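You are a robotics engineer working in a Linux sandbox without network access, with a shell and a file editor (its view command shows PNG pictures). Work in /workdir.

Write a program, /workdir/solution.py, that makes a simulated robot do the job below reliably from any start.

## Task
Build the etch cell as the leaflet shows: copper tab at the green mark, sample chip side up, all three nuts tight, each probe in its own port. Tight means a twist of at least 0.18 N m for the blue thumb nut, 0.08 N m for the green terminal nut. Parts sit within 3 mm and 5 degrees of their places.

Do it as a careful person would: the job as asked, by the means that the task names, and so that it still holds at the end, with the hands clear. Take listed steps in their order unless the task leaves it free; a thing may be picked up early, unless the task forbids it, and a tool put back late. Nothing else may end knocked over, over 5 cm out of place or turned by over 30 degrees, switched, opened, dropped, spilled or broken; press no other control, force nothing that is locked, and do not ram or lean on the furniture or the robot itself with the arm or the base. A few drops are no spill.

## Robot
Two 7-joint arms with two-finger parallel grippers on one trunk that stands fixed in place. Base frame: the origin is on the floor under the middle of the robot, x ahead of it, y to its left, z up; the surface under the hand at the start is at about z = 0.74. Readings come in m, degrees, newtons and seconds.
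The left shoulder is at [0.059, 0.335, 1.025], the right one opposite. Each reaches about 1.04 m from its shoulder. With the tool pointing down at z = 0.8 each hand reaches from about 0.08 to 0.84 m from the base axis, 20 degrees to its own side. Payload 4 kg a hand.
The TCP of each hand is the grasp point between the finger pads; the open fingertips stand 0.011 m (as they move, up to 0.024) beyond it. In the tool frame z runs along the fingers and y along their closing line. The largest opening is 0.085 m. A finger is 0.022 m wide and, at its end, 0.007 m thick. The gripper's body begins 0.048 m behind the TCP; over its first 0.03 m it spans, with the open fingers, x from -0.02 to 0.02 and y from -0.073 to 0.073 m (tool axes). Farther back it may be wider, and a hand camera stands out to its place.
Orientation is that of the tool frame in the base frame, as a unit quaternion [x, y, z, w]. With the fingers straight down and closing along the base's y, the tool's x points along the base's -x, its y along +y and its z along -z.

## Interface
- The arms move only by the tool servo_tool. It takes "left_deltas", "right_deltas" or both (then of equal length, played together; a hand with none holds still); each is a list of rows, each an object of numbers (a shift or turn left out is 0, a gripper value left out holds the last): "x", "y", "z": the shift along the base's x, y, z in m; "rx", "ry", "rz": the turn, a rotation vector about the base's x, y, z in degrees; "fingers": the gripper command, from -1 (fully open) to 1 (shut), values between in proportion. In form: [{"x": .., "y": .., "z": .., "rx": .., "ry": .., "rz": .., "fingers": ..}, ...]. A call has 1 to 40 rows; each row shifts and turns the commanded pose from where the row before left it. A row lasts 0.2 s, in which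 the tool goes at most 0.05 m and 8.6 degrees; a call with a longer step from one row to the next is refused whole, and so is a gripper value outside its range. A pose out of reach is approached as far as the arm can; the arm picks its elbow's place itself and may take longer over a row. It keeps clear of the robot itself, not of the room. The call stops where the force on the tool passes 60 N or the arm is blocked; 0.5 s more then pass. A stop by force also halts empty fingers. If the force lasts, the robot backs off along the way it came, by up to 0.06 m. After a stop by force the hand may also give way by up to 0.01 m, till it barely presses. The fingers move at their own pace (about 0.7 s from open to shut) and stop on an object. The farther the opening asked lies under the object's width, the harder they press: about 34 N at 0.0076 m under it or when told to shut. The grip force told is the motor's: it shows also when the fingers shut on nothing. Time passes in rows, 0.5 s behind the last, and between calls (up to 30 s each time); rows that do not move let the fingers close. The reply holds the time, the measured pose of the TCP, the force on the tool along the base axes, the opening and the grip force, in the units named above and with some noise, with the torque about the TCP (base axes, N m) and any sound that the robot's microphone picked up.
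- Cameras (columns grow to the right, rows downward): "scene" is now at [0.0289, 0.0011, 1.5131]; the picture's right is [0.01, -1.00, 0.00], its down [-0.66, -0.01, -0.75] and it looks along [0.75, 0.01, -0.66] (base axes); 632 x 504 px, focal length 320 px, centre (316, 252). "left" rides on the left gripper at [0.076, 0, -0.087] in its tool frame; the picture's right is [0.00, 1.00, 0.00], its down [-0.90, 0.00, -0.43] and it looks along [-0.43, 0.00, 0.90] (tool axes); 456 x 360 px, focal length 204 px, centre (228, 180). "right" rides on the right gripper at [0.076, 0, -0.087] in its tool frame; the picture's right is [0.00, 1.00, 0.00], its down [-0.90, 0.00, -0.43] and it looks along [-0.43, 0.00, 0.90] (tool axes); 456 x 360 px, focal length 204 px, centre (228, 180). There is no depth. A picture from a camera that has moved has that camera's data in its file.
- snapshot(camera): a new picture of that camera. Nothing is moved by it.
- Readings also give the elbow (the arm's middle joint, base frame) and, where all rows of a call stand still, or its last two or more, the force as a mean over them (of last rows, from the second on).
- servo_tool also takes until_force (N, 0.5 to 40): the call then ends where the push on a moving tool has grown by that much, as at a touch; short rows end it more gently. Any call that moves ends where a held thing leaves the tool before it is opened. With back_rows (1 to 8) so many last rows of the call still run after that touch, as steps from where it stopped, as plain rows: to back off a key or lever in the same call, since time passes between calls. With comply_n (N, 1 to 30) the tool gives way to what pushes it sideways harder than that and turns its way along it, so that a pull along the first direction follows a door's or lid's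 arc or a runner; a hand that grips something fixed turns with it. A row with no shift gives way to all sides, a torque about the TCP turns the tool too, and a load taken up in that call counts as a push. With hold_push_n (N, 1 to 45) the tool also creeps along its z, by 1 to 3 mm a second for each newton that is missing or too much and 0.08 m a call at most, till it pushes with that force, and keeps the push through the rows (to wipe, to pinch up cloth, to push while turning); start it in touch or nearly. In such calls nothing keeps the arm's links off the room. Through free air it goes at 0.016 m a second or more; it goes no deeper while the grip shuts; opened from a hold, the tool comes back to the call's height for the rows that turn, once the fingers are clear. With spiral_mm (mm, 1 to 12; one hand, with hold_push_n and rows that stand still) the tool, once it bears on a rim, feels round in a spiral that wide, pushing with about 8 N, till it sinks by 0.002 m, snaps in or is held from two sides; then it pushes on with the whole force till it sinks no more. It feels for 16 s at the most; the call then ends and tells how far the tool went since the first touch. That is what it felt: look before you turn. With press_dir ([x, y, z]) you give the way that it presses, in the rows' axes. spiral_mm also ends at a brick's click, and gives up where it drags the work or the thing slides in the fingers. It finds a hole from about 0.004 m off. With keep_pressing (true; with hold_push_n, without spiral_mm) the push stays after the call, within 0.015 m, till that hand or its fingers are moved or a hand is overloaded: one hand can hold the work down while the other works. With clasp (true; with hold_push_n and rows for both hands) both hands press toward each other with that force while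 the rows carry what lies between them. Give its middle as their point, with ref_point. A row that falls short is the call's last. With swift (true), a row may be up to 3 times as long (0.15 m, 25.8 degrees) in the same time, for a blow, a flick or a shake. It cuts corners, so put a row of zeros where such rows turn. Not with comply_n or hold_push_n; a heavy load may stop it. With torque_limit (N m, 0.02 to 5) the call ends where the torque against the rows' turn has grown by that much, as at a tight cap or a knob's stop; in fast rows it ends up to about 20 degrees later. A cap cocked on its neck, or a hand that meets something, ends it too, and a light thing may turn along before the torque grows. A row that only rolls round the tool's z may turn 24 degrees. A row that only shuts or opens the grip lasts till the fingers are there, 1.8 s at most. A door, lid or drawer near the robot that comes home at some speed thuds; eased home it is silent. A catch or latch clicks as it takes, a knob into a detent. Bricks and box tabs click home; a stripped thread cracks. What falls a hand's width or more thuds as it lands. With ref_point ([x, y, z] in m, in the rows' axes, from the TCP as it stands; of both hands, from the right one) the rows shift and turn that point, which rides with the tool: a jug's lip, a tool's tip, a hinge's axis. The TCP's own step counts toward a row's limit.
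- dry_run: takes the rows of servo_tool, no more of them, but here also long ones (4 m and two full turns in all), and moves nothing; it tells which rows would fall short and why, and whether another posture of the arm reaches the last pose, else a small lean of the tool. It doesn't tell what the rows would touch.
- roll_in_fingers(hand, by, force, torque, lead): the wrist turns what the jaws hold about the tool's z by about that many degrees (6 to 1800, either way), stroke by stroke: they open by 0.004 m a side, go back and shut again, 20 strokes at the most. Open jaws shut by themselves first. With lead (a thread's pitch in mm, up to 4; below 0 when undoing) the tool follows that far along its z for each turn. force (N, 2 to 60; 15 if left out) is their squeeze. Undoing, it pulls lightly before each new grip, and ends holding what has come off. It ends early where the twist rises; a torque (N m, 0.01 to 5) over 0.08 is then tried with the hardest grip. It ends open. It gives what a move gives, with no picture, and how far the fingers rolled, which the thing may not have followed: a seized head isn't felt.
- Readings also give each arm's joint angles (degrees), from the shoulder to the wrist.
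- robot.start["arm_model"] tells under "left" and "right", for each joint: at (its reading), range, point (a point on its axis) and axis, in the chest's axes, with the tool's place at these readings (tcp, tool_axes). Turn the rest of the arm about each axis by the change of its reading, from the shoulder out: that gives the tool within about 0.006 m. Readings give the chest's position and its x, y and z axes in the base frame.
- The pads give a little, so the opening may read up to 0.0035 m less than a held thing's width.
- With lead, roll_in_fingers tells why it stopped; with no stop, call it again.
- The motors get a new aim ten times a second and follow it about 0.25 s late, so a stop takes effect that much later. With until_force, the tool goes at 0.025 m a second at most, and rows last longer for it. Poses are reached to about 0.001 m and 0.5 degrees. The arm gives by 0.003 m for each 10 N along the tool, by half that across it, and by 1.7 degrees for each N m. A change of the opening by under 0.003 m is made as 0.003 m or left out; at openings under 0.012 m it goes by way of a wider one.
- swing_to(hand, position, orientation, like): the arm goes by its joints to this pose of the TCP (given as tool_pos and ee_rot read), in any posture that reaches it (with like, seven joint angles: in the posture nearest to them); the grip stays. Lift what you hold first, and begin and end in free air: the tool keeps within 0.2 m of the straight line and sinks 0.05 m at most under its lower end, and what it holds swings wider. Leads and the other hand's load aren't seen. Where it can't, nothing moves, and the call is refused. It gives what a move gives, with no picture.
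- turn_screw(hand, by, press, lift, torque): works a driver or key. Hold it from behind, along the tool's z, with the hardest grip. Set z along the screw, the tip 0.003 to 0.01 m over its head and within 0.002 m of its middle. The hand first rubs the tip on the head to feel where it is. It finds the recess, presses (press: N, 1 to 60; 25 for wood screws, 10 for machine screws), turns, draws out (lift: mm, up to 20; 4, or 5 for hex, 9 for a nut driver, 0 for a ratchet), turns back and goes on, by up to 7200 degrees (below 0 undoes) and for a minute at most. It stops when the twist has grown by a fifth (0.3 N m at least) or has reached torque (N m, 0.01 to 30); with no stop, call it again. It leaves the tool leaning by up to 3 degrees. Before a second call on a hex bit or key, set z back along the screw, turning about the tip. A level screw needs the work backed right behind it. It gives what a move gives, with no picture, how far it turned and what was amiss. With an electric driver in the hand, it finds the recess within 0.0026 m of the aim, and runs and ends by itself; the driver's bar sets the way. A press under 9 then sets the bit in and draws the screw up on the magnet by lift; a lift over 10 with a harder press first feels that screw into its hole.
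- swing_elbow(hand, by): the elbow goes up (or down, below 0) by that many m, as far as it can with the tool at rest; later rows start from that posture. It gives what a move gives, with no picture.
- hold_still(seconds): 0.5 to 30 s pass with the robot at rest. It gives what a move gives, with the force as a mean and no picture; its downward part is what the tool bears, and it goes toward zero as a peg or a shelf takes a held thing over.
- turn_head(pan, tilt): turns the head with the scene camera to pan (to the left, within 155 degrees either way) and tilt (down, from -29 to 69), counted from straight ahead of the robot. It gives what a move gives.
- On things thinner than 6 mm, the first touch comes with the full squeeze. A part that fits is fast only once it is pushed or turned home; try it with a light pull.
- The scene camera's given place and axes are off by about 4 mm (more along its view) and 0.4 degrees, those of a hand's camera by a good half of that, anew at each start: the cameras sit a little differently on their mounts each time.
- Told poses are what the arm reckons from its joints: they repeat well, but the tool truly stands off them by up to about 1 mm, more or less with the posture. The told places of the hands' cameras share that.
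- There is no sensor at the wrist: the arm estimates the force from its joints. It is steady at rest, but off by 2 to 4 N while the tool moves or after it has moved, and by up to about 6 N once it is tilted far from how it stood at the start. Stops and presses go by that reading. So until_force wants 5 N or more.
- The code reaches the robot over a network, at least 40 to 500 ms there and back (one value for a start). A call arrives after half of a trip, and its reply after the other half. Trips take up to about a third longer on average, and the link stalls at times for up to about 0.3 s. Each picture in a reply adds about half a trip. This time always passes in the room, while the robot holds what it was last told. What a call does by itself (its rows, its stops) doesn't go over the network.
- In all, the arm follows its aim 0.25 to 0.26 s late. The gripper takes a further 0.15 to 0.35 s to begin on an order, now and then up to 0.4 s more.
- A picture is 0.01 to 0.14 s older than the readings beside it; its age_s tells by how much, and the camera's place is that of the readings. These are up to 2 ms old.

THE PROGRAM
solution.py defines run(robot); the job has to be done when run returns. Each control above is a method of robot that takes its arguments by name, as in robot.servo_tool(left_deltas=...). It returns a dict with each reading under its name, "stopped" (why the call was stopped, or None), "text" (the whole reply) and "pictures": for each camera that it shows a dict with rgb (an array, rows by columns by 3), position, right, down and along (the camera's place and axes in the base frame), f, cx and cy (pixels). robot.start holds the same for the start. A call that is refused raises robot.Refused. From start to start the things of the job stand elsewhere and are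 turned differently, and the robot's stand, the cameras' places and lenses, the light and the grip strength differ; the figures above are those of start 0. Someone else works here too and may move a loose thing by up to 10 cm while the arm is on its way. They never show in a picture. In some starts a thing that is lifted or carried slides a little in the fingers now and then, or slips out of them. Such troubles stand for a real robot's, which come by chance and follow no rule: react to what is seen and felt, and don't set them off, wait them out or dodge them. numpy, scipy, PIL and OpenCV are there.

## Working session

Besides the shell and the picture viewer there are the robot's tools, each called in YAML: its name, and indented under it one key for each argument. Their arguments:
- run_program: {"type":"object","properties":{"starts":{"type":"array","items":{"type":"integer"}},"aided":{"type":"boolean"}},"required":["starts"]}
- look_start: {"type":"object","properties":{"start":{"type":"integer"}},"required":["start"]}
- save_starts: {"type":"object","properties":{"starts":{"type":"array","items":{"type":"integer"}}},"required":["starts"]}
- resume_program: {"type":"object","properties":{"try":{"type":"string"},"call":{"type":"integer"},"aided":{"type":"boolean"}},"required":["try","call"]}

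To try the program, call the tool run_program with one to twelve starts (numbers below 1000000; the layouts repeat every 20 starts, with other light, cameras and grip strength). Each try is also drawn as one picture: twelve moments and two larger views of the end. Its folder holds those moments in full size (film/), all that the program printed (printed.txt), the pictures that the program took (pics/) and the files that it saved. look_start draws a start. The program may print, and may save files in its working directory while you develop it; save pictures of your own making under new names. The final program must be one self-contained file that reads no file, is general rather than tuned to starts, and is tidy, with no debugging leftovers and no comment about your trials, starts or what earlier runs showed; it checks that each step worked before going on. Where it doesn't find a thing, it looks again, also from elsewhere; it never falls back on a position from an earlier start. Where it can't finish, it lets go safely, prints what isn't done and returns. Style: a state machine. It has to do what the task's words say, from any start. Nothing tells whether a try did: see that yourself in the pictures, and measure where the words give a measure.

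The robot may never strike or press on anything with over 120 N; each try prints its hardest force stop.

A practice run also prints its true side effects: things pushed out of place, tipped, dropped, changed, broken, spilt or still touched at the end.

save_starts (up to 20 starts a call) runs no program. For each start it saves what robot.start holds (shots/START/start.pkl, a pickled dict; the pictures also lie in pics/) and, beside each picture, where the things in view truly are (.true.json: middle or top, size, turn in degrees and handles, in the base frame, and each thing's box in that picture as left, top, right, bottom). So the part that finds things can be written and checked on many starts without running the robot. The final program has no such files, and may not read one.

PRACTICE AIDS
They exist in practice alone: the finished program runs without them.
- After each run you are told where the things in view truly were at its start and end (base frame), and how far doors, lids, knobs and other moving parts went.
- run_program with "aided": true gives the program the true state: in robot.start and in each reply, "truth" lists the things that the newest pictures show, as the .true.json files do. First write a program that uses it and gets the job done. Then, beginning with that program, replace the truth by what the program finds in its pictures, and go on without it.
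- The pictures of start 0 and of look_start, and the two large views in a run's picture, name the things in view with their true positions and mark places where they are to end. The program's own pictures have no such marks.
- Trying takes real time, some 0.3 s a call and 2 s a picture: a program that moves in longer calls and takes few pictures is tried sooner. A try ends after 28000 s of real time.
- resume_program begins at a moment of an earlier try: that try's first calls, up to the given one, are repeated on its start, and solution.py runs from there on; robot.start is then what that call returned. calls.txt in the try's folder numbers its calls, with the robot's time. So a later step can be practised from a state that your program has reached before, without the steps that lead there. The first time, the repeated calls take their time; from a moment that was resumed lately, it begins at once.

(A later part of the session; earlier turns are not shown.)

```bash
cd /workdir; cat src/c_arm.py src/d_plan.py
```

```text
# ---------------------------------------------------------------------------------------------
# Moving the arms
# ---------------------------------------------------------------------------------------------

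class Trouble(Exception):
    """A step did not work out."""


class Link:
    """The robot's controls and its newest readings."""

    def __init__(self, robot):
        self.robot = robot
        self.readings = dict(robot.start)

    def call(self, control, **arguments):
        try:
            reply = getattr(self.robot, control)(**arguments)
        except self.robot.Refused as refusal:
            raise Trouble(f"{control} was refused: {refusal}") from refusal
        self.readings.update(reply)
        return reply


WRIST_BACK = 309.5      # from the TCP to the middle of the wrist
REACH = 724.0           # from the shoulder to the wrist, with the elbow still a little bent
POSTURES = {"left": [0, 45, -45, 70, 35, 75, 50], "right": [-20, 40, -60, 90, 35, 70, 50]}


def rows_between(poses):
    return [dict(zip(("x", "y", "z", "rx", "ry", "rz"),
                     map(float, (*(end[:3, 3] - start[:3, 3]) / 1000, *turn_between(start, end)))))
            for start, end in zip(poses, poses[1:])]


def straight(start, end, step, turn):
    """Poses on the straight way from start to end, no farther apart than this step and turn."""
    count = int(max(norm((end - start)[:3, 3]) / step, norm(turn_between(start, end)) / turn)) + 1
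    return [between(start, end, share) for share in np.linspace(0, 1, count + 1)]


def fingers_row(opening):
    return {"fingers": float(np.clip(1 - 2 * opening / WIDEST, -1, 1))}


class Hand:
    def __init__(self, link, name):
        self.link, self.name = link, name
        self.side = 1 if name == "left" else -1
        shoulder = np.dot(link.readings["arm_model"][name]["point"][1], link.readings["chest axes"])
        self.shoulder = 1000 * (shoulder + link.readings["chest position"])
        self.mount = np.zeros(6)    # the error of its camera's told place
        self.height_error = 0.0     # and of its own told height
        self.calibrated = False
        self.aim = None             # where it was last sent
        self.parked = False

    def reading(self, what):
        return self.link.readings[f"{self.name}_{what}"]

    @property
    def pose(self):
        return frame(1000 * np.array(self.reading("tool_pos")) - self.height_error * UP,
                     Rotation.from_quat(self.reading("ee_rot")).as_rotvec(degrees=True))

    @property
    def opening(self):
        return 1000 * self.reading("opening")

    def holds(self, width):
        return width - 5 < self.opening < width + 3

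    def look(self):
        """Lets the arm settle and takes a picture."""
        self.link.call("hold_still", seconds=0.5)
        picture = self.link.call("snapshot", camera=self.name)["pictures"][self.name]
        return View(picture, self.pose[:3, 3], self.mount, self.opening)

    # Where the arm can go

    def arm(self, pose):
        """From the shoulder to the wrist."""
        return pose[:3, 3] - WRIST_BACK * pose[:3, 2] - self.shoulder

    def attitude(self, pose):
        """The tool's lean as a rotation vector, and its roll: 0 with the camera toward the shoulder."""
        lean = turn_onto(-UP, pose[:3, 2])
        yaw = bearing(-(frame(turn=-lean) @ pose)[:3, 0])
        return lean, (self.side * (yaw - bearing(self.arm(pose))) + 32) % 360 - 32

    def upright(self, position, roll=90.0):
        return tool_pose(position, bearing(position - self.shoulder) + self.side * roll)

    def within_reach(self, pose):
        """The pose, drawn toward the shoulder at its height as far as need be."""
        arm = self.arm(pose)
        excess = norm(arm[:2]) - np.sqrt(max((REACH + 4) ** 2 - arm[2] ** 2, 0))
        return shifted(pose, -max(excess, 0) * heading(bearing(arm)))

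    def facing(self, point, distance, roll):
        """The tool pointing down at the point from this far, and leaning outward if the arm is short of it."""
        pose = self.upright(point + distance * UP, roll) @ frame((10, 0, 0))
        lean = np.degrees(min(apart(pose, self.within_reach(pose)) / (distance + WRIST_BACK), 0.3))
        return self.within_reach(turned(pose, lean * np.cross(heading(bearing(point - self.shoulder)), UP), point))

    def path(self, start, goal, step):
        """Poses from start to goal, eased at both ends, that don't turn the last joint through its stop."""
        def place(pose):
            lean, roll = self.attitude(pose)
            return np.array([*pose[:3, 3], *lean, bearing(self.arm(pose)) + self.side * roll])

        first, change = place(start), place(goal) - place(start)
        count = int(1.5 * max(norm(change[:3]) / step, (norm(change[3:6]) + abs(change[6])) / 8)) + 2
        shares = np.linspace(0, 1, count + 1)[1:]
        places = first + np.outer(shares ** 2 * (3 - 2 * shares), change)
        return [self.within_reach(frame(p[:3], p[3:6]) @ tool_pose((0, 0, 0), p[6])) for p in places]

    def can_follow(self, poses):
        """Asks the robot whether the arm gets through these poses, one after the other."""
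        route = [self.pose]
        for pose in poses:
            route += self.path(route[-1], pose, 1000)[::-6][::-1]
        reply = self.link.call("dry_run", **{f"{self.name}_deltas": rows_between(route)[:40]})
        return f"{self.name} hand would fall short" not in reply

    # Moves

    def origin(self):
        """Where the next move counts from. The arm settles with some scatter, so a small error is only partly made up for."""
        pose = self.pose
        if self.aim is None or norm((self.aim - pose)[:3, 3]) > 2.5:
            return pose
        return between(pose, self.aim, 0.6)

    def follow(self, route, **options):
        """Goes through these poses, a row for each; returns why it was stopped, if it was."""
        rows, self.aim, self.parked = rows_between(route), None, False
        for first in range(0, len(rows), 40):
            stopped = self.link.call("servo_tool", **{f"{self.name}_deltas": rows[first:first + 40]}, **options)["stopped"]
            if stopped:
                return stopped
        self.aim = route[-1]
        return None

    def move(self, *goals, step=45.0):
        """Goes through free air by way of these poses."""
        route = [self.origin()]
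        for goal in goals:
            route += self.path(route[-1], goal, step)
        stopped = self.follow(route)
        if stopped or norm(self.pose[:3, 3] - route[-1][:3, 3]) > 5:
            raise Trouble(f"the {self.name} hand did not get where it was sent: {stopped or 'it fell short'}")

    def travel(self, goal, height, step=45.0):
        """Goes up till the TCP is at least this high, across, and down to the goal."""
        start = self.pose
        corners = [at_height(pose, height) for pose in (start, goal) if pose[2, 3] < height - 3]
        self.move(*corners, goal, step=step)

    def feel(self, goal, step, force=7.0):
        """Goes straight to the goal in short steps; returns whether it got there without a touch."""
        return not self.follow(straight(self.origin(), goal, step, 2), until_force=force)

    def drag(self, shift):
        """Presses a little on what the fingertips touch, and moves sideways."""
        start = self.pose
        self.follow([start, *straight(raised(start, -1.5), shifted(raised(start, -2), shift), 2, 2)], until_force=20)

    def set_fingers(self, opening):
        self.link.call("servo_tool", **{f"{self.name}_deltas": [fingers_row(opening)]})

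    def stroke(self, start, by, width, thread):
        """Takes a nut anew at start and turns it by a part of a turn; returns whether it ran freely."""
        rows = [fingers_row(width + 6), *rows_between(straight(self.origin(), start, 5, 8)), fingers_row(width - 1.5)]
        self.aim = None if self.link.call("servo_tool", **{f"{self.name}_deltas": rows})["stopped"] else start
        end = raised(turned(start, -by * UP, start[:3, 3]), -thread.pitch * by / 360)
        return self.aim is not None and not self.follow(straight(start, end, 5, 8), torque_limit=thread.twist)

    def screw(self, by, thread):
        """Turns a nut down by so many degrees at most; returns how far it went, and whether it became tight."""
        self.aim = None
        reply = self.link.call("roll_in_fingers", hand=self.name, by=by, lead=thread.pitch, torque=thread.twist)
        stopped = reply["stopped"] or ""
        slipping = re.search(r"slip, at about ([\d.]+) N m", stopped)
        tight = "torque asked for" in stopped or bool(slipping) and float(slipping[1]) > 1.1 * thread.tight
        if stopped and not tight:
            raise Trouble(f"the screwing was stopped: {stopped}")
        return reply["fingers rolled"], tight

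    def spiral(self):
        """Feels round for the hole that the held part has just missed, and lets the part down into it."""
        self.aim = None
        self.link.call("servo_tool", **{f"{self.name}_deltas": [{}] * 3}, hold_push_n=5, spiral_mm=4, press_dir=[0, 0, -1])

    def park(self):
        """Goes out of the other hand's way; if it can, by the joints and into the arm's usual posture."""
        if self.parked:
            return
        pose = tool_pose((420, self.side * 520, 980), self.side * 90)
        try:
            self.link.call("swing_to", hand=self.name, position=(pose[:3, 3] / 1000).tolist(),
                           orientation=Rotation.from_matrix(pose[:3, :3]).as_quat().tolist(), like=POSTURES[self.name])
            self.aim = None
        except Trouble:
            self.move(pose)
        self.parked = True


# ---------------------------------------------------------------------------------------------
# Choosing a grasp
# ---------------------------------------------------------------------------------------------

FINGER_GAP = 5.0        # on each side of a part, with the fingers open round it
CRAMPED_GAP = 3.0       # where there is no room for more
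LIFT = 55.0
DRAG = 20.0
ANY_PITCH, CAMERA_ABOVE, IN_LINE = range(-180, 180, 5), range(-25, 90, 5), range(1)


def room_among(things, points, padding=0.0):
    """The smallest gap between the points and the things, each taken as a column that stands on the table."""
    padding = np.broadcast_to(padding, len(points))
    if np.any(points[:, 2] - padding < TABLE_Z + 0.5):
        return 0.0
    room = 20.0
    for thing in things:
        hull = carry(thing.pose, thing.kind.hull())
        near = np.all((points > (*hull.min(axis=0)[:2] - 30, 0)) & (points < hull.max(axis=0) + 30), axis=1)
        if not near.any():
            continue
        if isinstance(thing.kind, Round):
            middle = hull.mean(axis=0)
            gaps = norm((points[near] - middle)[:, :2], axis=1) - norm((hull - middle)[:, :2], axis=1).max()
            columns = [(gaps, points[near, 2] - hull[:, 2].max())]
        else:
            x, y, z = carry(inv(thing.pose), points[near]).T
            columns = [(np.hypot((abs(x - box.x) - box.length / 2).clip(0), (abs(y - box.y) - box.width / 2).clip(0)),
                        z - box.top) for box in thing.kind.boxes]
        for gaps, heights in columns:
            room = np.min((gaps - padding[near])[heights - padding[near] < 0.5], initial=room)
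    return room


def hand_room(things, tool, width, gap=FINGER_GAP):
    """The room that the hand has there, with the fingers shut on this width or open round it."""
    return min(room_among(things, carry(tool, points), padding) for points, padding in map(hand_points, (width, width + 2 * gap)))


def part_room(things, kind, pose):
    """The room round a part that rests at this pose."""
    points = carry(pose, kind.hull() if isinstance(kind, Round) else edge_samples(kind)[0])
    points[:, 2] = points[:, 2].clip(min=underside(kind, pose) + 2)
    return room_among(things, points)


@dataclass
class Plan:
    hand: Hand
    grip: np.ndarray    # the tool's pose in the part's frame
    start: np.ndarray   # the part's pose as it is taken
    goal: np.ndarray    # and as it is let go
    gap: float          # between each open finger and the part


@dataclass(eq=False)
class Target:
    """Where a part may be put."""
    poses: list
    entry: float = 0.0
    lowest_tips: float = TIP_GAP    # over the part's lowest point
    pitches: range = ANY_PITCH      # of the tool against a round part's axis; over 0 the camera is on the upper side


def stances(hand, poses, grip, lift):
    """Those of the part's poses at which the arm can hold it by this grip, each with a cost, the best first."""
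    result = []
    for pose in poses:
        tool = pose @ grip
        if tool[2, 2] > -0.33:
            continue
        lean, roll = hand.attitude(tool)
        reach = norm(hand.arm(raised(tool, lift)))
        outward = -tool[:3, 2] @ heading(bearing(hand.arm(tool)))
        if 300 < reach < REACH and 20 < roll < 270 and outward < 0.5:
            leaning = norm(lean) / 10 + (max(norm(lean) - 45, 0) / 12) ** 2 + 4 * max(outward, 0)
            result.append((leaning + (abs(roll - 110) / 70) ** 2 + max(reach - 695, 0) / 10, pose))
    return sorted(result, key=lambda stance: stance[0])


def grip_band(kind):
    """The middle and the half height of the band of the part's side that the fingers may take."""
    low, high = (kind.low, kind.high) if isinstance(kind, Round) else (kind.boxes[0].bottom, kind.boxes[0].top)
    half = min(high - low, 20) / 2
    return high - half, half


def grips(kind, target):
    """Grips that have the edge of the fingertips at the middle of the band, each with a cost."""
    middle, _ = grip_band(kind)
    if isinstance(kind, Round):
        sites, pitches = [(0, 0)], target.pitches
    else:
        sites = product((-27, 27) if kind is COPPER else (-24, -12, 0, 12, 24), (0, 180))
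        pitches = np.arange(-25, 25.1, 2.5)
    for (x, yaw), pitch in product(sites, pitches):
        yield abs(x) / 10, tool_pose((x, 0, middle), yaw, pitch) @ frame((0, 0, -fingertip(kind.width)))


def deepest(kind, pose, grip, lowest_tips):
    """How much deeper the grip can be before the fingertips come too near to what the part rests on."""
    tool = pose @ grip
    tips = carry(tool, [(x, 0, fingertip(kind.width)) for x in (-PAD_HALF, PAD_HALF)])
    return (tips[:, 2].min() - underside(kind, pose) - lowest_tips) / -tool[2, 2]


def overlap(kind, grip):
    """Over what height the pads bear on the part's side."""
    middle, half = grip_band(kind)
    tips = carry(grip, (0, 0, fingertip(kind.width)))
    xs = (0,) if isinstance(kind, Round) else tips[0] + np.linspace(-9, 9, 7)
    x, _, z = carry(inv(grip), [(x, 0, middle + z) for x in xs for z in np.linspace(-half, half, 81)]).T
    return 2 * half * np.mean((abs(x) < PAD_HALF - 1.5) & (z < fingertip(kind.width)))


def roomiest(options, grip, kind, things, gap=FINGER_GAP):
    """The cheapest of the stances in which the hand has room, with its cost."""
    best = (np.inf, None)
    for cost, pose in options:
        if cost >= best[0]:
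            break
        room = hand_room(things, pose @ grip, kind.width, gap)
        if isinstance(kind, Slab):
            points, padding = hand_points(kind.width + 2 * gap)
            room = min(room, 2 * room_among([Thing(kind, pose)], carry(pose @ grip, points), padding))
        if room > 0.5:
            best = min(best, (cost + 0.6 * max(8 - room, 0) + 8 * max(1.8 - room, 0), pose), key=lambda stance: stance[0])
    return best


def plan_moves(thing, target, hands, obstacles, gap=FINGER_GAP):
    """Ways for one hand to take the thing to the target, the best first."""
    kind = thing.kind
    starts = [thing.pose] if isinstance(kind, Slab) else spun(thing.pose)
    shifts = (0,) if isinstance(kind, Slab) or target.pitches == IN_LINE else (0, -3, 3, -5, 5, -7, 7)
    options = []
    for hand, (grip_cost, shallow) in product(hands, list(grips(kind, target))):
        picks = stances(hand, starts, shallow, LIFT)
        places = picks and stances(hand, target.poses, shallow, target.entry + 15)
        for shift in shifts if places else ():
            grip = shallow @ frame((shift, 0, 0))
            depth = min(grip_band(kind)[1], deepest(kind, picks[0][1], grip, TIP_GAP),
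                        deepest(kind, places[0][1], grip, target.lowest_tips))
            for less in (0, 2, 4):
                deep = grip @ frame((0, 0, depth - less))
                bearing_height = overlap(kind, deep)
                if bearing_height > 1.9:
                    cost = grip_cost + abs(shift) / 3 + less / 2 + 20 / bearing_height
                    options.append((cost + picks[0][0] + places[0][0], cost, hand, deep, picks, places))
    found = []
    for bound, cost, hand, grip, picks, places in sorted(options, key=lambda option: option[0]):
        while found and found[0][0] <= bound:
            yield found.pop(0)[1]
        pick_cost, start = roomiest(picks, grip, kind, obstacles, gap)
        place_cost, goal = roomiest(places if start is not None else (), grip, kind, obstacles)
        if goal is not None:
            found.append((cost + pick_cost + place_cost, Plan(hand, grip, start, goal, gap)))
            found.sort(key=lambda entry: entry[0])
    yield from (plan for _, plan in found)


def drag_shifts(thing, obstacles, enough):
    """Short shifts of the thing, the best first: away from other things till it has enough room, then toward the robot."""
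    def merit(shift):
        rooms = [part_room(obstacles, thing.kind, shifted(thing.pose, share * shift)) for share in (0.25, 0.5, 1)]
        return np.minimum(rooms, enough).sum() - 0.2 * norm((thing.pose[:3, 3] + shift)[:2] - (450, 0))

    return sorted((DRAG * heading(way) for way in range(0, 360, 15)), key=merit, reverse=True)


def plan_drags(thing, shifts, hands, obstacles):
    """Ways to draw the thing along under the shut fingertips: a hand, its pose on the thing, and one of the shifts."""
    kind, pose = thing.kind, thing.pose
    if isinstance(kind, Round):
        top = carry(pose, [circle(kind.width / 2, z) for z in (kind.low, kind.high)])[..., 2].max()
        spots = [(*middle_of(kind, pose)[:2], top)]
    else:
        spots = carry(pose, [(x, 0, kind.boxes[0].top) for x in (-24, 24)])
    places = [place for spot in spots for place in spun(level(spot))]
    options = []
    for pitch, roll, x, y in product(range(-30, 31, 15), range(-30, 31, 15), (-8, 0, 8), (-5, 0, 5)):
        grip = DOWN @ frame(turn=(roll, pitch, 0)) @ frame((-x, -y, -fingertip(0)))
        corners = carry(grip, list(product((-PAD_HALF, PAD_HALF), (-7, 7), (fingertip(0),))))
        if corners[:, 2].min() > -1.6:      # the point x, y of the fingertips is all but their lowest
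            options += [(cost + np.hypot(x, y) / 8, hand, place @ grip)
                        for hand in hands for cost, place in stances(hand, places, grip, LIFT)]
    options.sort(key=lambda option: option[0])
    for shift, (_, hand, tool) in product(shifts, options):
        if all(hand_room(obstacles, shifted(tool, share * shift), 0, 0) > 1 for share in (0, 0.5, 1)):
            yield hand, tool, shift


def spun(pose):
    """The poses in which a round part looks the same; in finer steps if it lies, for the hand then leans by them."""
    return [pose @ level((0, 0, 0), yaw) for yaw in np.arange(0, 360, 7.5 if abs(pose[2, 2]) < 0.5 else 15)]


def free_spot(base, obstacles, radius):
    """A place on the bare table in front of the base, for both hands."""
    def merit(spot):
        ring = np.vstack([circle(r, TABLE_Z + 1) for r in np.arange(0, radius + 1, 15)]) + (*spot, 0)
        return 20 * room_among(obstacles, ring) - norm(spot - base[:2, 3]) - abs(spot[1]) / 2

    return max((np.array(spot, float) for spot in product(range(370, 500, 20), range(-180, 181, 30))), key=merit)
```

```bash
cd /workdir/dev; python3 drops.py 028 2>&1 | cut -c1-220 | head -70; cat lg.sh; cat p7.py
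```

```text
ok  165 295 white cel None LP[moved]L?LGLPAIC
BAD 177 673 grey lid [639, 4, 860] (L?)3LPA[DROP]L?LGL?[near]LPDL?L?LG[noway]S(L?)3[near]L?LPAIAIAIA[noin]F
ok  171 581 grey lid None LPA[SLIP]L?LPAIC
BAD 167 456 blue thum [497, -59, 852] LPD[DROP]L?LP[moved](L?)5[near]SL?LG[noway]LG[noway]F
ok  161 446 blue thum [489, 0, 765] LPD[DROP]LPAIAIAIT
ok  161 563 green ter [490, 1, 861] LPD[DROP]L?LPDLPDLPAIT
ok  163 660 blue thum [653, -126, 852] *L?LG[short]LPDLPDLPAIT
ok  165 626 blue thum [489, 8, 794] LPDLP[SLIP]LP[DROP]LPAIT
ok  165 679 blue thum [535, -381, 792] *LPAIAIAIAI[noin]LPAIT
ok  165 799 green ter [516, 341, 802] *L?LP[moved]LP[SLIP]SLPD[SLIP]L?LPDLPDLPAIT
ok  167 713 blue thum [597, -183, 852] LG[noway]LG[noway]LG[noway]SLPA[DROP]LPAIT
ok  171 431 blue thum [482, -265, 854] LPD[DROP]L?LG[noway]LG[noway]SLPAIT
ok  173 477 green ter [605, 195, 857] LP[moved]LPD[DROP]L?LPAIT
ok  177 503 blue thum [560, -231, 852] *LP[sit]LPAIT
ok  177 600 green ter [597, 94, 851] L?LPA[DROP]L?LPAIT
ok  163 53 copper pl None LPAIAIAIAI[noin]LPAIAIAIAIC
ok  165 198 black sea None LPA[SLIP]L?LGLGLPAIC
BAD 161 941 blue prob [599, -34, 880] *L?LPDLPA[DROP]L?LP[nohold]SL?L?LG[short]LG[near]F
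BAD 163 865 yellow pr [718, -195, 860] *LP[nohold]LGLGLGLGLGLG[near]SL?LGLGLGLGLG[near]LP[met]F
BAD 167 1077 yellow pr [517, -48, 826] *LGLGLGLGLGLG[near]LGLP[nohold]SL?LGLPD[DROP]LPDLPDLPD[near]F
BAD 167 1456 blue prob [660, 37, 891] L?[nowhere]L?L?[nowhere]L?[nowhere]SLPA[DROP]L?L?[near]F
BAD 171 795 yellow pr [641, -60, 860] *LPAIC[unseen]LPAIC[unseen]SLPA[DROP]LPAIC[unseen]F
BAD 171 928 black pro [550, -61, 891] *L?LP[moved]LPDLPA[DROP]SL?LPDLPAIC[unseen]LPAIC[unseen]F
BAD 171 1106 blue prob [762, -229, 885] *LPAIC[unseen]LPAIC[unseen]SLPAIC[unseen]LPAIC[unseen]F
BAD 171 1322 red probe [695, -131, 891] *LPDLPAIC[unseen]LPAIC[unseen]SLPAIC[unseen]LPAIC[unseen]F
ok  163 1111 black pro [661, -71, 861] *L?L?LP[moved]LPDLPAIC
ok  163 1251 blue prob [685, -87, 891] *LGLPDLPAIC
ok  163 1360 red probe [680, -80, 891] *L?LGLGLGLPDLPAIC
ok  165 1099 yellow pr [639, -155, 870] *LPD[DROP]L?LPDLPAIC
ok  165 1196 black pro [727, -270, 891] *LP[moved]LPDLPAIC
ok  165 1394 red probe [547, -92, 902] *LPD[DROP]LPDLPAIC
ok  167 1180 black pro [686, -77, 891] *L?LGLGLP[moved]LPDLPAIC
ok  167 1515 red probe [762, -267, 805] *LP[DROP]LPAIC
ok  169 827 black pro [721, -297, 892] *L?LP[moved]LPDLPAIC
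ok  169 1016 red probe [729, -275, 891] LP[SLIP]LPA[DROP]L?LPDLPA[SLIP]SL?LPA[SLIP]LPAIC
ok  173 706 black pro [740, -361, 892] *L?LP[moved]LPAIC
ok  173 882 red probe [442, 18, 899] *L?LPD[DROP]LPAIC
ok  165 453 orange ri [635, -108, 855] *L?LPD[SLIP]LP[nohold]SLPAIC
ok  167 339 orange ri [635, -78, 856] *L?LP[nohold]L?LPDLPAIC
ok  171 332 orange ri [639, -123, 855] *L?LPAA[SLIP]L?LPAIC
ok  177 354 orange ri [765, -292, 803] *LP[nohold]LPAIC
ok  169 163 purple ch [593, 25, 842] *L?LP[met]LPDLPDLPAIC
[(('body', False, True), 8), (('lid', False, True), 2), (('lid', True, False), 1), (('lid', True, True), 5), (('nut', False, True), 6), (('nut', True, False), 1), (('nut', True, True), 17), (('plate', False, True), 24), 
#!/bin/bash
# lg.sh RUN from_call to_call : part of the log
f=$(ls -d /workdir/runs/$1* | head -1)/log.txt
awk -v a=$2 -v b=${3:-99999} '{ if (match($0,/^  #[0-9]+/)) n=substr($1,2)+0; if (n>=a && n<=b) print }' $f | grep -v " hold " | sed "s/{'until_force': \([0-9]*\)[.0]*}/u\1/; s/servo //; s/, /,/g; s/ j \[[^]]*\]//; s/the force on the tool changed by as much as was asked.*/force/" | cut -c1-${4:-170}
# lets parts go while they are carried, to exercise the recovery
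import re as _re
_S=int(_re.search(r'start(\d+)',_os.getcwd())[1]); _rng=np.random.default_rng(_S); _drops=Counter(); _plan=[None]
_pick=Job.pick
def _p(self):
    k=self.thing.kind; n=_drops[self.step]
    p=(0.0 if isinstance(k,Slab) and k is not LID and _S%2 else 0.85) if n==0 else 0.3 if n==1 and k in PROBES else 0
    _plan[0]=('lift' if _rng.random()<.2 else 'carry') if _rng.random()<p else None
    return _pick(self)
Job.pick=_p
_follow=Hand.follow
def _f(self,route,**o):
    if _plan[0] and job.held is not None and not o and (job.state is State.PICK)==(_plan[0]=='lift'):
        rows=rows_between(route)[:40]; k=int(_rng.integers(2,max(3,len(rows)-1))); _plan[0]=None; _drops[job.step]+=1
        rows=rows[:k+3]; rows[k].update(fingers_row(job.thing.kind.width+12)); self.aim=None; self.parked=False
        self.link.call('servo_tool',**{self.name+'_deltas':rows}); self.set_fingers(0)
        _P('DROP',job.thing.kind.name,_ps(self.pose@job.held)); return 'DEV drop'
    return _follow(self,route,**o)
Hand.follow=_f
def _t(self):
    if self.held is not None: self.release()
    self.rise(); self.thing.seated=True; self.done[self.step]=self.thing; return State.NEXT_STEP
Job.tighten=_t
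_fin=Job.finish
def _fi(self):
    if len(self.done)<len(STEPS) and (isinstance(self.step.kind,Round)) and self.step not in self.done:
        print('SKIP',self.step.kind.name)
        try: self.empty_hand()
        except Trouble: pass
        self.done[self.step]=self.thing; return State.NEXT_STEP if len(self.done)<len(STEPS) else _fin(self)
    return _fin(self)
Job.finish=_fi
Job.inspect=lambda self: State.FINISH
_c2=Link.call
def _c3(self,control,**kw):
    r=_c2(self,control,**kw)
    if control=='snapshot' and 'truth' in r: _pk.dump(r['truth'],open('views/%03d.tru'%_N[0],'wb'))
    return r
Link.call=_c3
_pr=print
def print(*a,**k):
    if 'file' not in k and not _re.search('SKIP|Not done|built',str(a)): return _P('PRINT',*a)
    _pr(*a,**k)
```

```bash
cd /workdir/dev; ./lg.sh 028_start171 575 720 200 | head -150
```

```text
  #575 t1165 l n11 u7 pos [585.2,-23.6,802.2] F [-0.4,-1.2,-1.6] open 21.1 gf 36 
    edge green terminal nut [577] q1.00 [585.9 -23.7 774.0 y0.1 t0.2] d(0.08 -0.03 -0.00 | 0.0 0.0 0.0)
  #578 t1169 l n4 u7 pos [585.2,-23.9,800.5] F [-2.7,0.1,2.4] open 20.3 gf 37 
== TIGHTEN green terminal nut call 578 real 1352
  #579 t1170 l n1  pos [585.0,-23.5,798.3] F [0.2,-0.5,-2.6] open 31.6 gf 0 
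  #580 t1172 l n3 u7 pos [585.4,-23.6,810.5] F [-0.5,-1.0,-2.3] open 31.6 gf 0 
  #581 t1173 l n4  pos [585.2,-23.2,881.5] F [-1.1,-0.7,-2.4] open 31.6 gf 0 
== NEXT_STEP green terminal nut call 581 real 1360
== LOCATE grey lid call 581 real 1360
  #582 t1177 swing l n0  pos [419.5,520.4,980.0] F [-1.1,-1.7,-1.4] open 31.6 gf 0 
  #583 t1180 r n1  pos [419.9,-520.3,980.0] F [-0.4,1.1,0.4] open 85.0 gf 0 
  #584 t1183 r n14  pos [604.3,-227.3,881.4] F [-0.9,0.0,-1.4] open 85.0 gf 0 
  #587 t1189 r n16  pos [592.7,-223.2,881.5] F [-1.9,1.7,-1.4] open 85.0 gf 0 
    edge grey lid [586,589] q0.86 [595.4 -232.6 748.3 y90.0 t0.0] d(0.20 0.11 0.33 | 0.0 0.0 -0.1)
    edge grey lid [586,589] q0.86 [595.4 -232.6 748.4 y90.0 t0.2] d(0.22 0.14 0.35 | 0.2 -0.2 -0.1)
    edge grey lid [586,589] q0.86 [595.4 -232.6 748.4 y90.0 t0.2] d(0.01 0.03 0.03 | 0.2 -0.2 -0.0)
== CHOOSE grey lid call 589 real 1372
  #590 dry every row is in reach
== PICK grey lid call 590 real 1373
    plan right seat grip (-0.00 -0.00 -27.62 | -0.0 -0.0 -180.0) take [595.4 -232.6 775.6 y-90.0 t0.0] leave [644.4 -24.8 858.1 y-90.4 t0.0]
  #591 t1193 r n1  pos [592.7,-223.0,881.5] F [-2.1,1.6,-1.5] open 62.4 gf 0 
  #592 t1196 r n8  pos [595.5,-232.1,807.1] F [-0.2,-0.8,-1.3] open 62.4 gf 0 
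    edge grey lid [594] q0.98 [595.4 -232.4 748.0 y90.1 t0.0] d(0.23 -0.04 0.00 | -0.0 -0.0 0.0)
  #595 t1200 r n7 u7 pos [594.9,-232.0,780.3] F [-0.7,-1.2,-1.5] open 62.4 gf 0 
  #596 t1202 r n4 u7 pos [595.3,-232.6,775.7] F [-0.7,-1.0,-1.1] open 62.4 gf 0 
  #597 t1204 r n1  pos [595.5,-232.8,775.9] F [-0.3,-0.9,-1.0] open 51.9 gf 36 
  #598 t1206 r n7  pos [596.0,-232.0,831.2] F [0.0,-1.8,-3.4] open 51.9 gf 36 
    edge grey lid [600] q0.91 [596.0 -231.9 803.1 y90.2 t0.7] d(0.04 -0.14 0.21 | -0.6 0.4 -0.1)
== ALIGN grey lid call 600 real 1388
  #601 t1211 r n17  pos [636.1,-61.3,881.3] F [-1.2,0.7,-0.9] open 10.9 gf 1 STOP stopped in row 14 (right hand): the held thing left the tool; the commanded pose is now the measured one
PRINT grey lid: the right hand did not get where it was sent: stopped in row 14 (right hand): the held thing left the tool; the commanded pose is now the measured one
== RECOVER grey lid call 601 real 1394
== NEXT_STEP grey lid call 601 real 1394
== LOCATE grey lid call 601 real 1394
  #602 t1213 r n1  pos [636.0,-61.2,881.5] F [-0.9,0.5,-1.0] open 85.0 gf 0 
  #603 t1217 r n15  pos [645.6,-57.5,881.3] F [-1.6,-0.1,-1.7] open 85.0 gf 0 
  #606 t1223 r n16  pos [633.7,-51.3,880.8] F [0.2,0.5,-1.2] open 84.6 gf 0 
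    edge grey lid [605,608] q0.00 [636.0 -60.8 748.0 y89.5 t0.0] d(0.00 -0.00 0.00 | 0.0 0.0 -0.0)
    edge grey lid [605,608] q0.00 [636.0 -60.8 748.0 y89.5 t0.2] d(-0.00 0.00 0.00 | 0.0 -0.0 0.0)
    edge grey lid [605,608] q0.00 [636.0 -60.8 748.0 y89.5 t0.0] d(0.00 -0.00 0.00 | 0.0 0.0 -0.0)
== SEARCH grey lid call 608 real 1404
PRINT grey lid: looking for it
    edge grey lid [605,608] q0.68 [577.6 -128.6 753.4 y92.7 t0.0] d(-0.74 -3.54 1.43 | 0.0 0.0 0.7)
    edge grey lid [605,608] q0.84 [581.3 -123.6 760.6 y92.3 t12.4] d(4.11 -7.44 8.59 | -12.3 -0.8 0.3)
    edge grey lid [605,608] q0.83 [581.2 -123.7 760.5 y92.3 t12.2] d(4.70 -3.87 7.04 | -12.1 -0.7 -0.4)
    edge grey lid [605,608] q0.00 [642.0 8.0 752.0 y92.0 t0.0] d(0.00 0.00 0.00 | 0.0 0.0 -0.0)
    edge grey lid [605,608] q0.00 [642.0 8.0 752.0 y92.0 t0.0] d(0.00 0.00 0.00 | 0.0 0.0 -0.0)
    edge grey lid [605,608] q0.00 [642.0 8.0 752.0 y92.0 t0.0] d(0.00 0.00 0.00 | 0.0 0.0 -0.0)
    edge grey lid [605,608] q0.00 [638.0 -72.0 752.0 y84.0 t0.0] d(-0.00 0.00 0.00 | 0.0 0.0 -0.0)
    edge grey lid [605,608] q0.00 [638.0 -72.0 752.0 y84.0 t0.0] d(-0.00 0.00 0.00 | 0.0 0.0 -0.0)
    edge grey lid [605,608] q0.00 [638.0 -72.0 752.0 y84.0 t0.0] d(-0.00 0.00 0.00 | 0.0 0.0 -0.0)
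    edge grey lid [605,608] q0.17 [677.3 -86.0 755.0 y103.0 t0.0] d(0.87 -3.79 3.03 | 0.0 0.0 -5.0)
    edge grey lid [605,608] q0.37 [683.2 -88.3 762.5 y99.8 t23.2] d(-3.07 -8.63 10.49 | -12.1 -19.9 -10.0)
    edge grey lid [605,608] q0.29 [683.0 -87.3 757.3 y101.8 t18.5] d(-2.51 -5.23 2.27 | -13.1 -13.0 -2.6)
    edge grey lid [605,608] q0.27 [679.2 -88.3 767.0 y109.0 t29.1] d(-0.13 -4.81 15.20 | -17.8 -9.3 -0.5)
    edge grey lid [605,608] q0.39 [682.8 -89.7 763.6 y100.8 t26.8] d(-4.34 -7.81 11.58 | -13.9 -23.0 -9.7)
    edge grey lid [605,608] q0.30 [681.5 -89.7 761.3 y107.1 t28.1] d(-4.10 -6.66 8.28 | -19.7 -33.4 -6.9)
== LOCATE grey lid call 608 real 1406
  #609 t1227 r n1  pos [633.7,-51.2,880.9] F [0.3,0.8,-1.1] open 84.6 gf 0 
  #610 t1230 r n10  pos [584.6,-116.2,893.2] F [-1.9,0.0,-3.5] open 85.0 gf 0 
  #613 t1236 r n17  pos [572.0,-116.7,892.9] F [-1.5,0.8,-0.4] open 85.0 gf 0 
    edge grey lid [612,615] q0.66 [578.9 -123.2 755.2 y92.6 t0.0] d(0.50 2.41 -5.39 | 0.0 0.0 0.3)
    edge grey lid [612,615] q0.77 [578.9 -122.2 759.0 y92.7 t5.4] d(1.49 2.57 -1.09 | 11.8 -4.6 -0.2)
    edge grey lid [612,615] q0.75 [578.9 -122.3 758.9 y92.7 t5.3] d(0.96 -0.05 3.70 | -0.3 -5.3 0.1)
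== CHOOSE grey lid call 615 real 1415
  #616 dry every row is in reach
== PICK grey lid call 616 real 1416
    plan right seat grip (24.00 -0.00 -27.62 | -0.0 -0.0 -180.0) take [579.9 -148.7 784.2 y-87.3 t5.4] leave [644.2 -48.8 858.1 y-90.4 t0.0]
  #617 t1240 r n1  pos [572.0,-117.0,892.9] F [-1.5,1.0,-0.7] open 62.0 gf 0 
  #618 t1244 r n15  pos [579.6,-147.8,815.8] F [-2.5,0.7,-2.5] open 62.0 gf 0 
    edge grey lid [620] q0.72 [579.0 -122.2 759.0 y92.7 t5.4] d(-0.03 -0.05 0.00 | 0.0 0.0 0.0)
  #621 t1248 r n7 u7 pos [579.8,-148.6,788.3] F [-0.9,0.4,-2.8] open 62.0 gf 0 
  #622 t1250 r n4 u7 pos [579.6,-148.5,783.3] F [-0.8,0.3,-2.1] open 62.0 gf 0 
  #623 t1252 r n1  pos [579.7,-148.6,783.3] F [-1.0,0.5,-2.2] open 51.9 gf 37 
  #624 t1254 r n7  pos [580.3,-148.5,838.5] F [-1.0,0.6,-4.4] open 51.9 gf 37 
    edge grey lid [626] q0.66 [578.9 -121.9 813.2 y92.6 t4.5] d(-0.00 0.12 -0.45 | -0.4 0.9 0.0)
    edge grey lid [626] q0.66 [578.9 -121.9 813.2 y92.6 t4.5] d(-0.01 0.12 -0.46 | -0.3 0.9 0.0)
    edge grey lid [626] q0.73 [579.1 -122.6 809.8 y92.6 t1.1] d(-0.68 -0.04 0.18 | -0.6 5.2 0.1)
    edge grey lid [626] q0.65 [578.9 -121.9 813.3 y92.6 t4.5] d(-0.38 0.13 -4.42 | -0.3 0.9 0.0)
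    edge grey lid [626] q0.50 [578.9 -121.1 806.5 y92.9 t7.6] d(0.97 0.10 0.76 | 0.2 -2.2 0.2)
== ALIGN grey lid call 626 real 1438
  #627 t1260 r n12  pos [644.6,-48.5,880.7] F [-1.2,1.2,-2.6] open 51.9 gf 36 
    edge grey lid [629] q0.69 [644.3 -25.6 851.2 y90.1 t4.0] d(-1.41 -0.02 -3.31 | 0.6 4.3 0.1)
    edge grey lid [629] q0.69 [644.3 -25.6 851.2 y90.1 t4.0] d(-1.41 -0.02 -3.32 | 0.6 4.3 0.1)
    edge grey lid [629] q0.69 [644.3 -25.6 851.2 y90.1 t4.0] d(-1.37 -0.05 0.68 | 0.6 4.3 0.1)
    edge grey lid [629] q0.72 [644.2 -25.6 851.3 y89.9 t3.9] d(-1.43 0.10 -7.22 | 0.7 4.1 -0.0)
    edge grey lid [629] q0.56 [644.5 -24.2 847.6 y90.3 t2.9] d(0.05 -0.33 1.12 | -0.0 -2.5 0.4)
    edge base [629] q0.98 [642.4 -24.5 739.5 y-90.7 t0.0] d(-0.00 -1.36 -0.46 | 0.0 0.0 -0.2)
    edge base [629] q0.98 [642.4 -24.5 739.5 y-90.7 t0.0] d(-0.00 -1.36 -0.46 | 0.0 0.0 -0.2)
    edge white cell body [629] q1.00 [642.8 -24.1 780.5 y-90.7 t0.0] d(-0.67 -0.22 0.00 | 0.0 0.0 -0.1)
  #630 t1263 r n3 u7 pos [641.9,-48.9,870.2] F [0.7,2.3,-2.6] open 51.9 gf 37 
    edge base [632] q0.98 [642.4 -24.2 739.6 y-90.6 t0.0] d(-0.30 0.02 -0.42 | 0.0 0.0 0.1)
    edge white cell body [632] q1.00 [642.8 -23.9 780.6 y-90.7 t0.0] d(0.07 -0.01 0.00 | 0.0 0.0 -0.0)
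== INSERT grey lid call 632 real 1452
  #633 t1268 r n11 u7 pos [642.5,-49.0,858.6] F [-0.3,1.8,-0.6] open 51.9 gf 37 
    edge grey lid [635] q0.68 [642.9 -23.4 830.4 y89.2 t0.3] d(0.34 -0.00 0.09 | -0.0 0.3 -0.0)
    edge grey lid [635] q0.68 [642.9 -23.4 830.4 y89.2 t0.3] d(0.34 -0.00 0.08 | -0.0 0.3 -0.0)
    edge grey lid [635] q0.67 [643.0 -23.4 830.4 y89.2 t0.4] d(0.36 -0.02 4.07 | -0.2 0.2 -0.0)
    edge grey lid [635] q0.66 [643.0 -23.4 830.4 y89.1 t0.5] d(0.33 -0.04 -3.85 | -0.2 0.3 -0.1)
    edge grey lid [635] q0.49 [642.9 -22.5 828.8 y89.1 t3.1] d(1.27 0.04 6.52 | -0.2 -3.0 -0.1)
  #636 t1271 r n1 u7 pos [642.4,-49.0,858.5] F [0.0,2.7,-0.5] open 51.9 gf 37 
  #637 t1272 r n1  pos [642.7,-49.2,857.3] F [-0.2,2.1,-1.2] open 62.4 gf 0 
  #638 t1274 r n3 u7 pos [642.9,-49.0,869.9] F [-0.6,1.5,-3.0] open 62.4 gf 0 
== CHECK grey lid call 638 real 1483
  #639 t1275 r n2  pos [642.6,-48.9,892.0] F [-1.9,0.4,-2.3] open 62.4 gf 0 
  #640 t1277 r n1  pos [642.5,-49.0,891.5] F [-2.0,0.6,-2.4] open 85.0 gf 0 
  #641 t1279 r n7  pos [647.7,-15.3,936.5] F [-0.2,0.0,-1.1] open 85.0 gf 0 
  #644 t1285 r n17  pos [635.0,-17.4,936.9] F [-1.5,0.3,0.5] open 85.0 gf 0 
    edge base [646] q1.00 [642.2 -24.3 740.0 y-90.7 t0.0] d(0.12 -0.27 -0.05 | 0.0 0.0 -0.1)
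    edge base [646] q1.00 [642.2 -24.3 740.0 y-90.7 t0.0] d(0.12 -0.27 -0.05 | 0.0 0.0 -0.1)
    edge white cell body [646] q1.00 [643.1 -24.0 781.0 y-90.4 t0.0] d(-0.01 0.57 0.00 | 0.0 0.0 0.4)
    edge grey lid [643,646] q0.75 [643.5 -23.2 832.5 y-90.9 t2.0] d(-0.84 0.36 2.53 | -0.0 2.0 -0.5)
== NEXT_STEP grey lid call 646 real 1493
== LOCATE yellow probe call 646 real 1493
  #647 t1288 r n1  pos [634.9,-17.4,936.9] F [-1.8,0.5,0.4] open 85.0 gf 0 
  #648 t1294 r n25  pos [768.5,-269.7,906.1] F [-0.3,0.6,-1.6] open 85.0 gf 0 
  #651 t1300 r n17  pos [759.3,-262.0,905.8] F [-2.1,1.1,-4.4] open 85.0 gf 0 
    round yellow probe [650,653] q0.91 [762.3 -272.3 750.0 y-90.0 t0.0] d(-0.64 -0.48 0.00 | 0.0 0.0 -0.0)
    patch yellow probe [650,653] q0.95 [762.5 -272.8 749.9 y-90.0 t0.0] d(0.44 0.17 -0.12 | 0.0 0.0 -0.0)
== CHOOSE yellow probe call 653 real 1504
  #654 dry every row is in reach
== PICK yellow probe call 654 real 1505
    plan right seat grip (-1.21 0.00 -71.83 | 0.0 5.0 0.0) take [761.3 -272.9 821.8 y-150.0 t5.0] leave [642.9 -58.9 873.8 y-90.0 t5.0]
  #655 t1304 r n1  pos [759.5,-262.5,905.8] F [-2.2,1.1,-4.5] open 24.2 gf 0 
  #656 t1309 r n18  pos [761.4,-272.6,853.2] F [-1.3,1.2,0.4] open 24.2 gf 0 
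    round yellow probe [658] q0.88 [762.5 -272.3 750.0 y-150.0 t0.0] d(-0.22 0.07 0.00 | 0.0 0.0 0.0)
  #659 t1313 r n7 u7 pos [761.0,-272.9,825.9] F [-1.4,2.2,-0.5] open 24.2 gf 0 
  #660 t1315 r n4 u7 pos [761.3,-272.8,821.4] F [-1.1,2.4,-0.8] open 24.2 gf 0 
  #661 t1316 r n1  pos [761.3,-272.7,821.5] F [-1.4,2.4,-0.3] open 14.0 gf 37 
  #662 t1319 r n7  pos [761.7,-272.6,876.1] F [-0.5,1.9,-1.3] open 26.5 gf 0 
  #663 t1321 r n1  pos [761.7,-272.6,876.1] F [-0.6,1.7,-1.4] open 0.0 gf 29 
DROP yellow probe [762.7 -271.9 804.6 y-149.9 t0.1]
PRINT yellow probe: the right hand did not get where it was sent: DEV drop
== RECOVER yellow probe call 663 real 1519
  #664 t1322 r n1  pos [761.7,-272.6,876.1] F [-0.5,1.9,-1.4] open 24.2 gf 0 
  #665 t1324 r n4 u7 pos [761.5,-272.4,888.6] F [-0.2,1.3,-1.7] open 24.2 gf 0 
== NEXT_STEP yellow probe call 665 real 1521
== LOCATE yellow probe call 665 real 1521
  #666 t1326 r n1  pos [761.5,-272.7,888.3] F [-0.2,1.2,-1.6] open 85.0 gf 0 
  #667 t1328 r n8  pos [769.1,-272.3,904.5] F [-0.7,0.7,-1.7] open 85.0 gf 0 
  #670 t1334 r n17  pos [762.3,-262.1,904.4] F [-0.4,-0.5,-3.5] open 85.0 gf 0 
    round yellow probe [669,672] q0.90 [762.4 -272.7 750.0 y-90.0 t0.0] d(-0.32 -0.42 0.00 | 0.0 0.0 -0.0)
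    patch yellow probe [669,672] q0.94 [762.3 -272.7 750.8 y-90.0 t0.0] d(-0.01 -0.06 0.80 | 0.0 0.0 -0.0)
== CHOOSE yellow probe call 672 real 1529
  #673 dry every row is in reach
== PICK yellow probe call 673 real 1530
    plan right seat grip (-1.21 0.00 -71.83 | 0.0 5.0 0.0) take [761.3 -273.3 821.8 y-150.0 t5.0] leave [642.9 -58.9 873.8 y-90.0 t5.0]
  #674 t1339 r n1  pos [762.4,-262.4,904.1] F [-1.0,-0.5,-3.1] open 24.2 gf 0 
  #675 t1343 r n15  pos [761.3,-273.2,853.2] F [-3.8,0.2,-1.0] open 24.2 gf 0 
    round yellow probe [677] q0.90 [763.0 -272.5 750.0 y-150.0 t0.0] d(-0.58 0.16 0.00 | 0.0 0.0 0.0)
```

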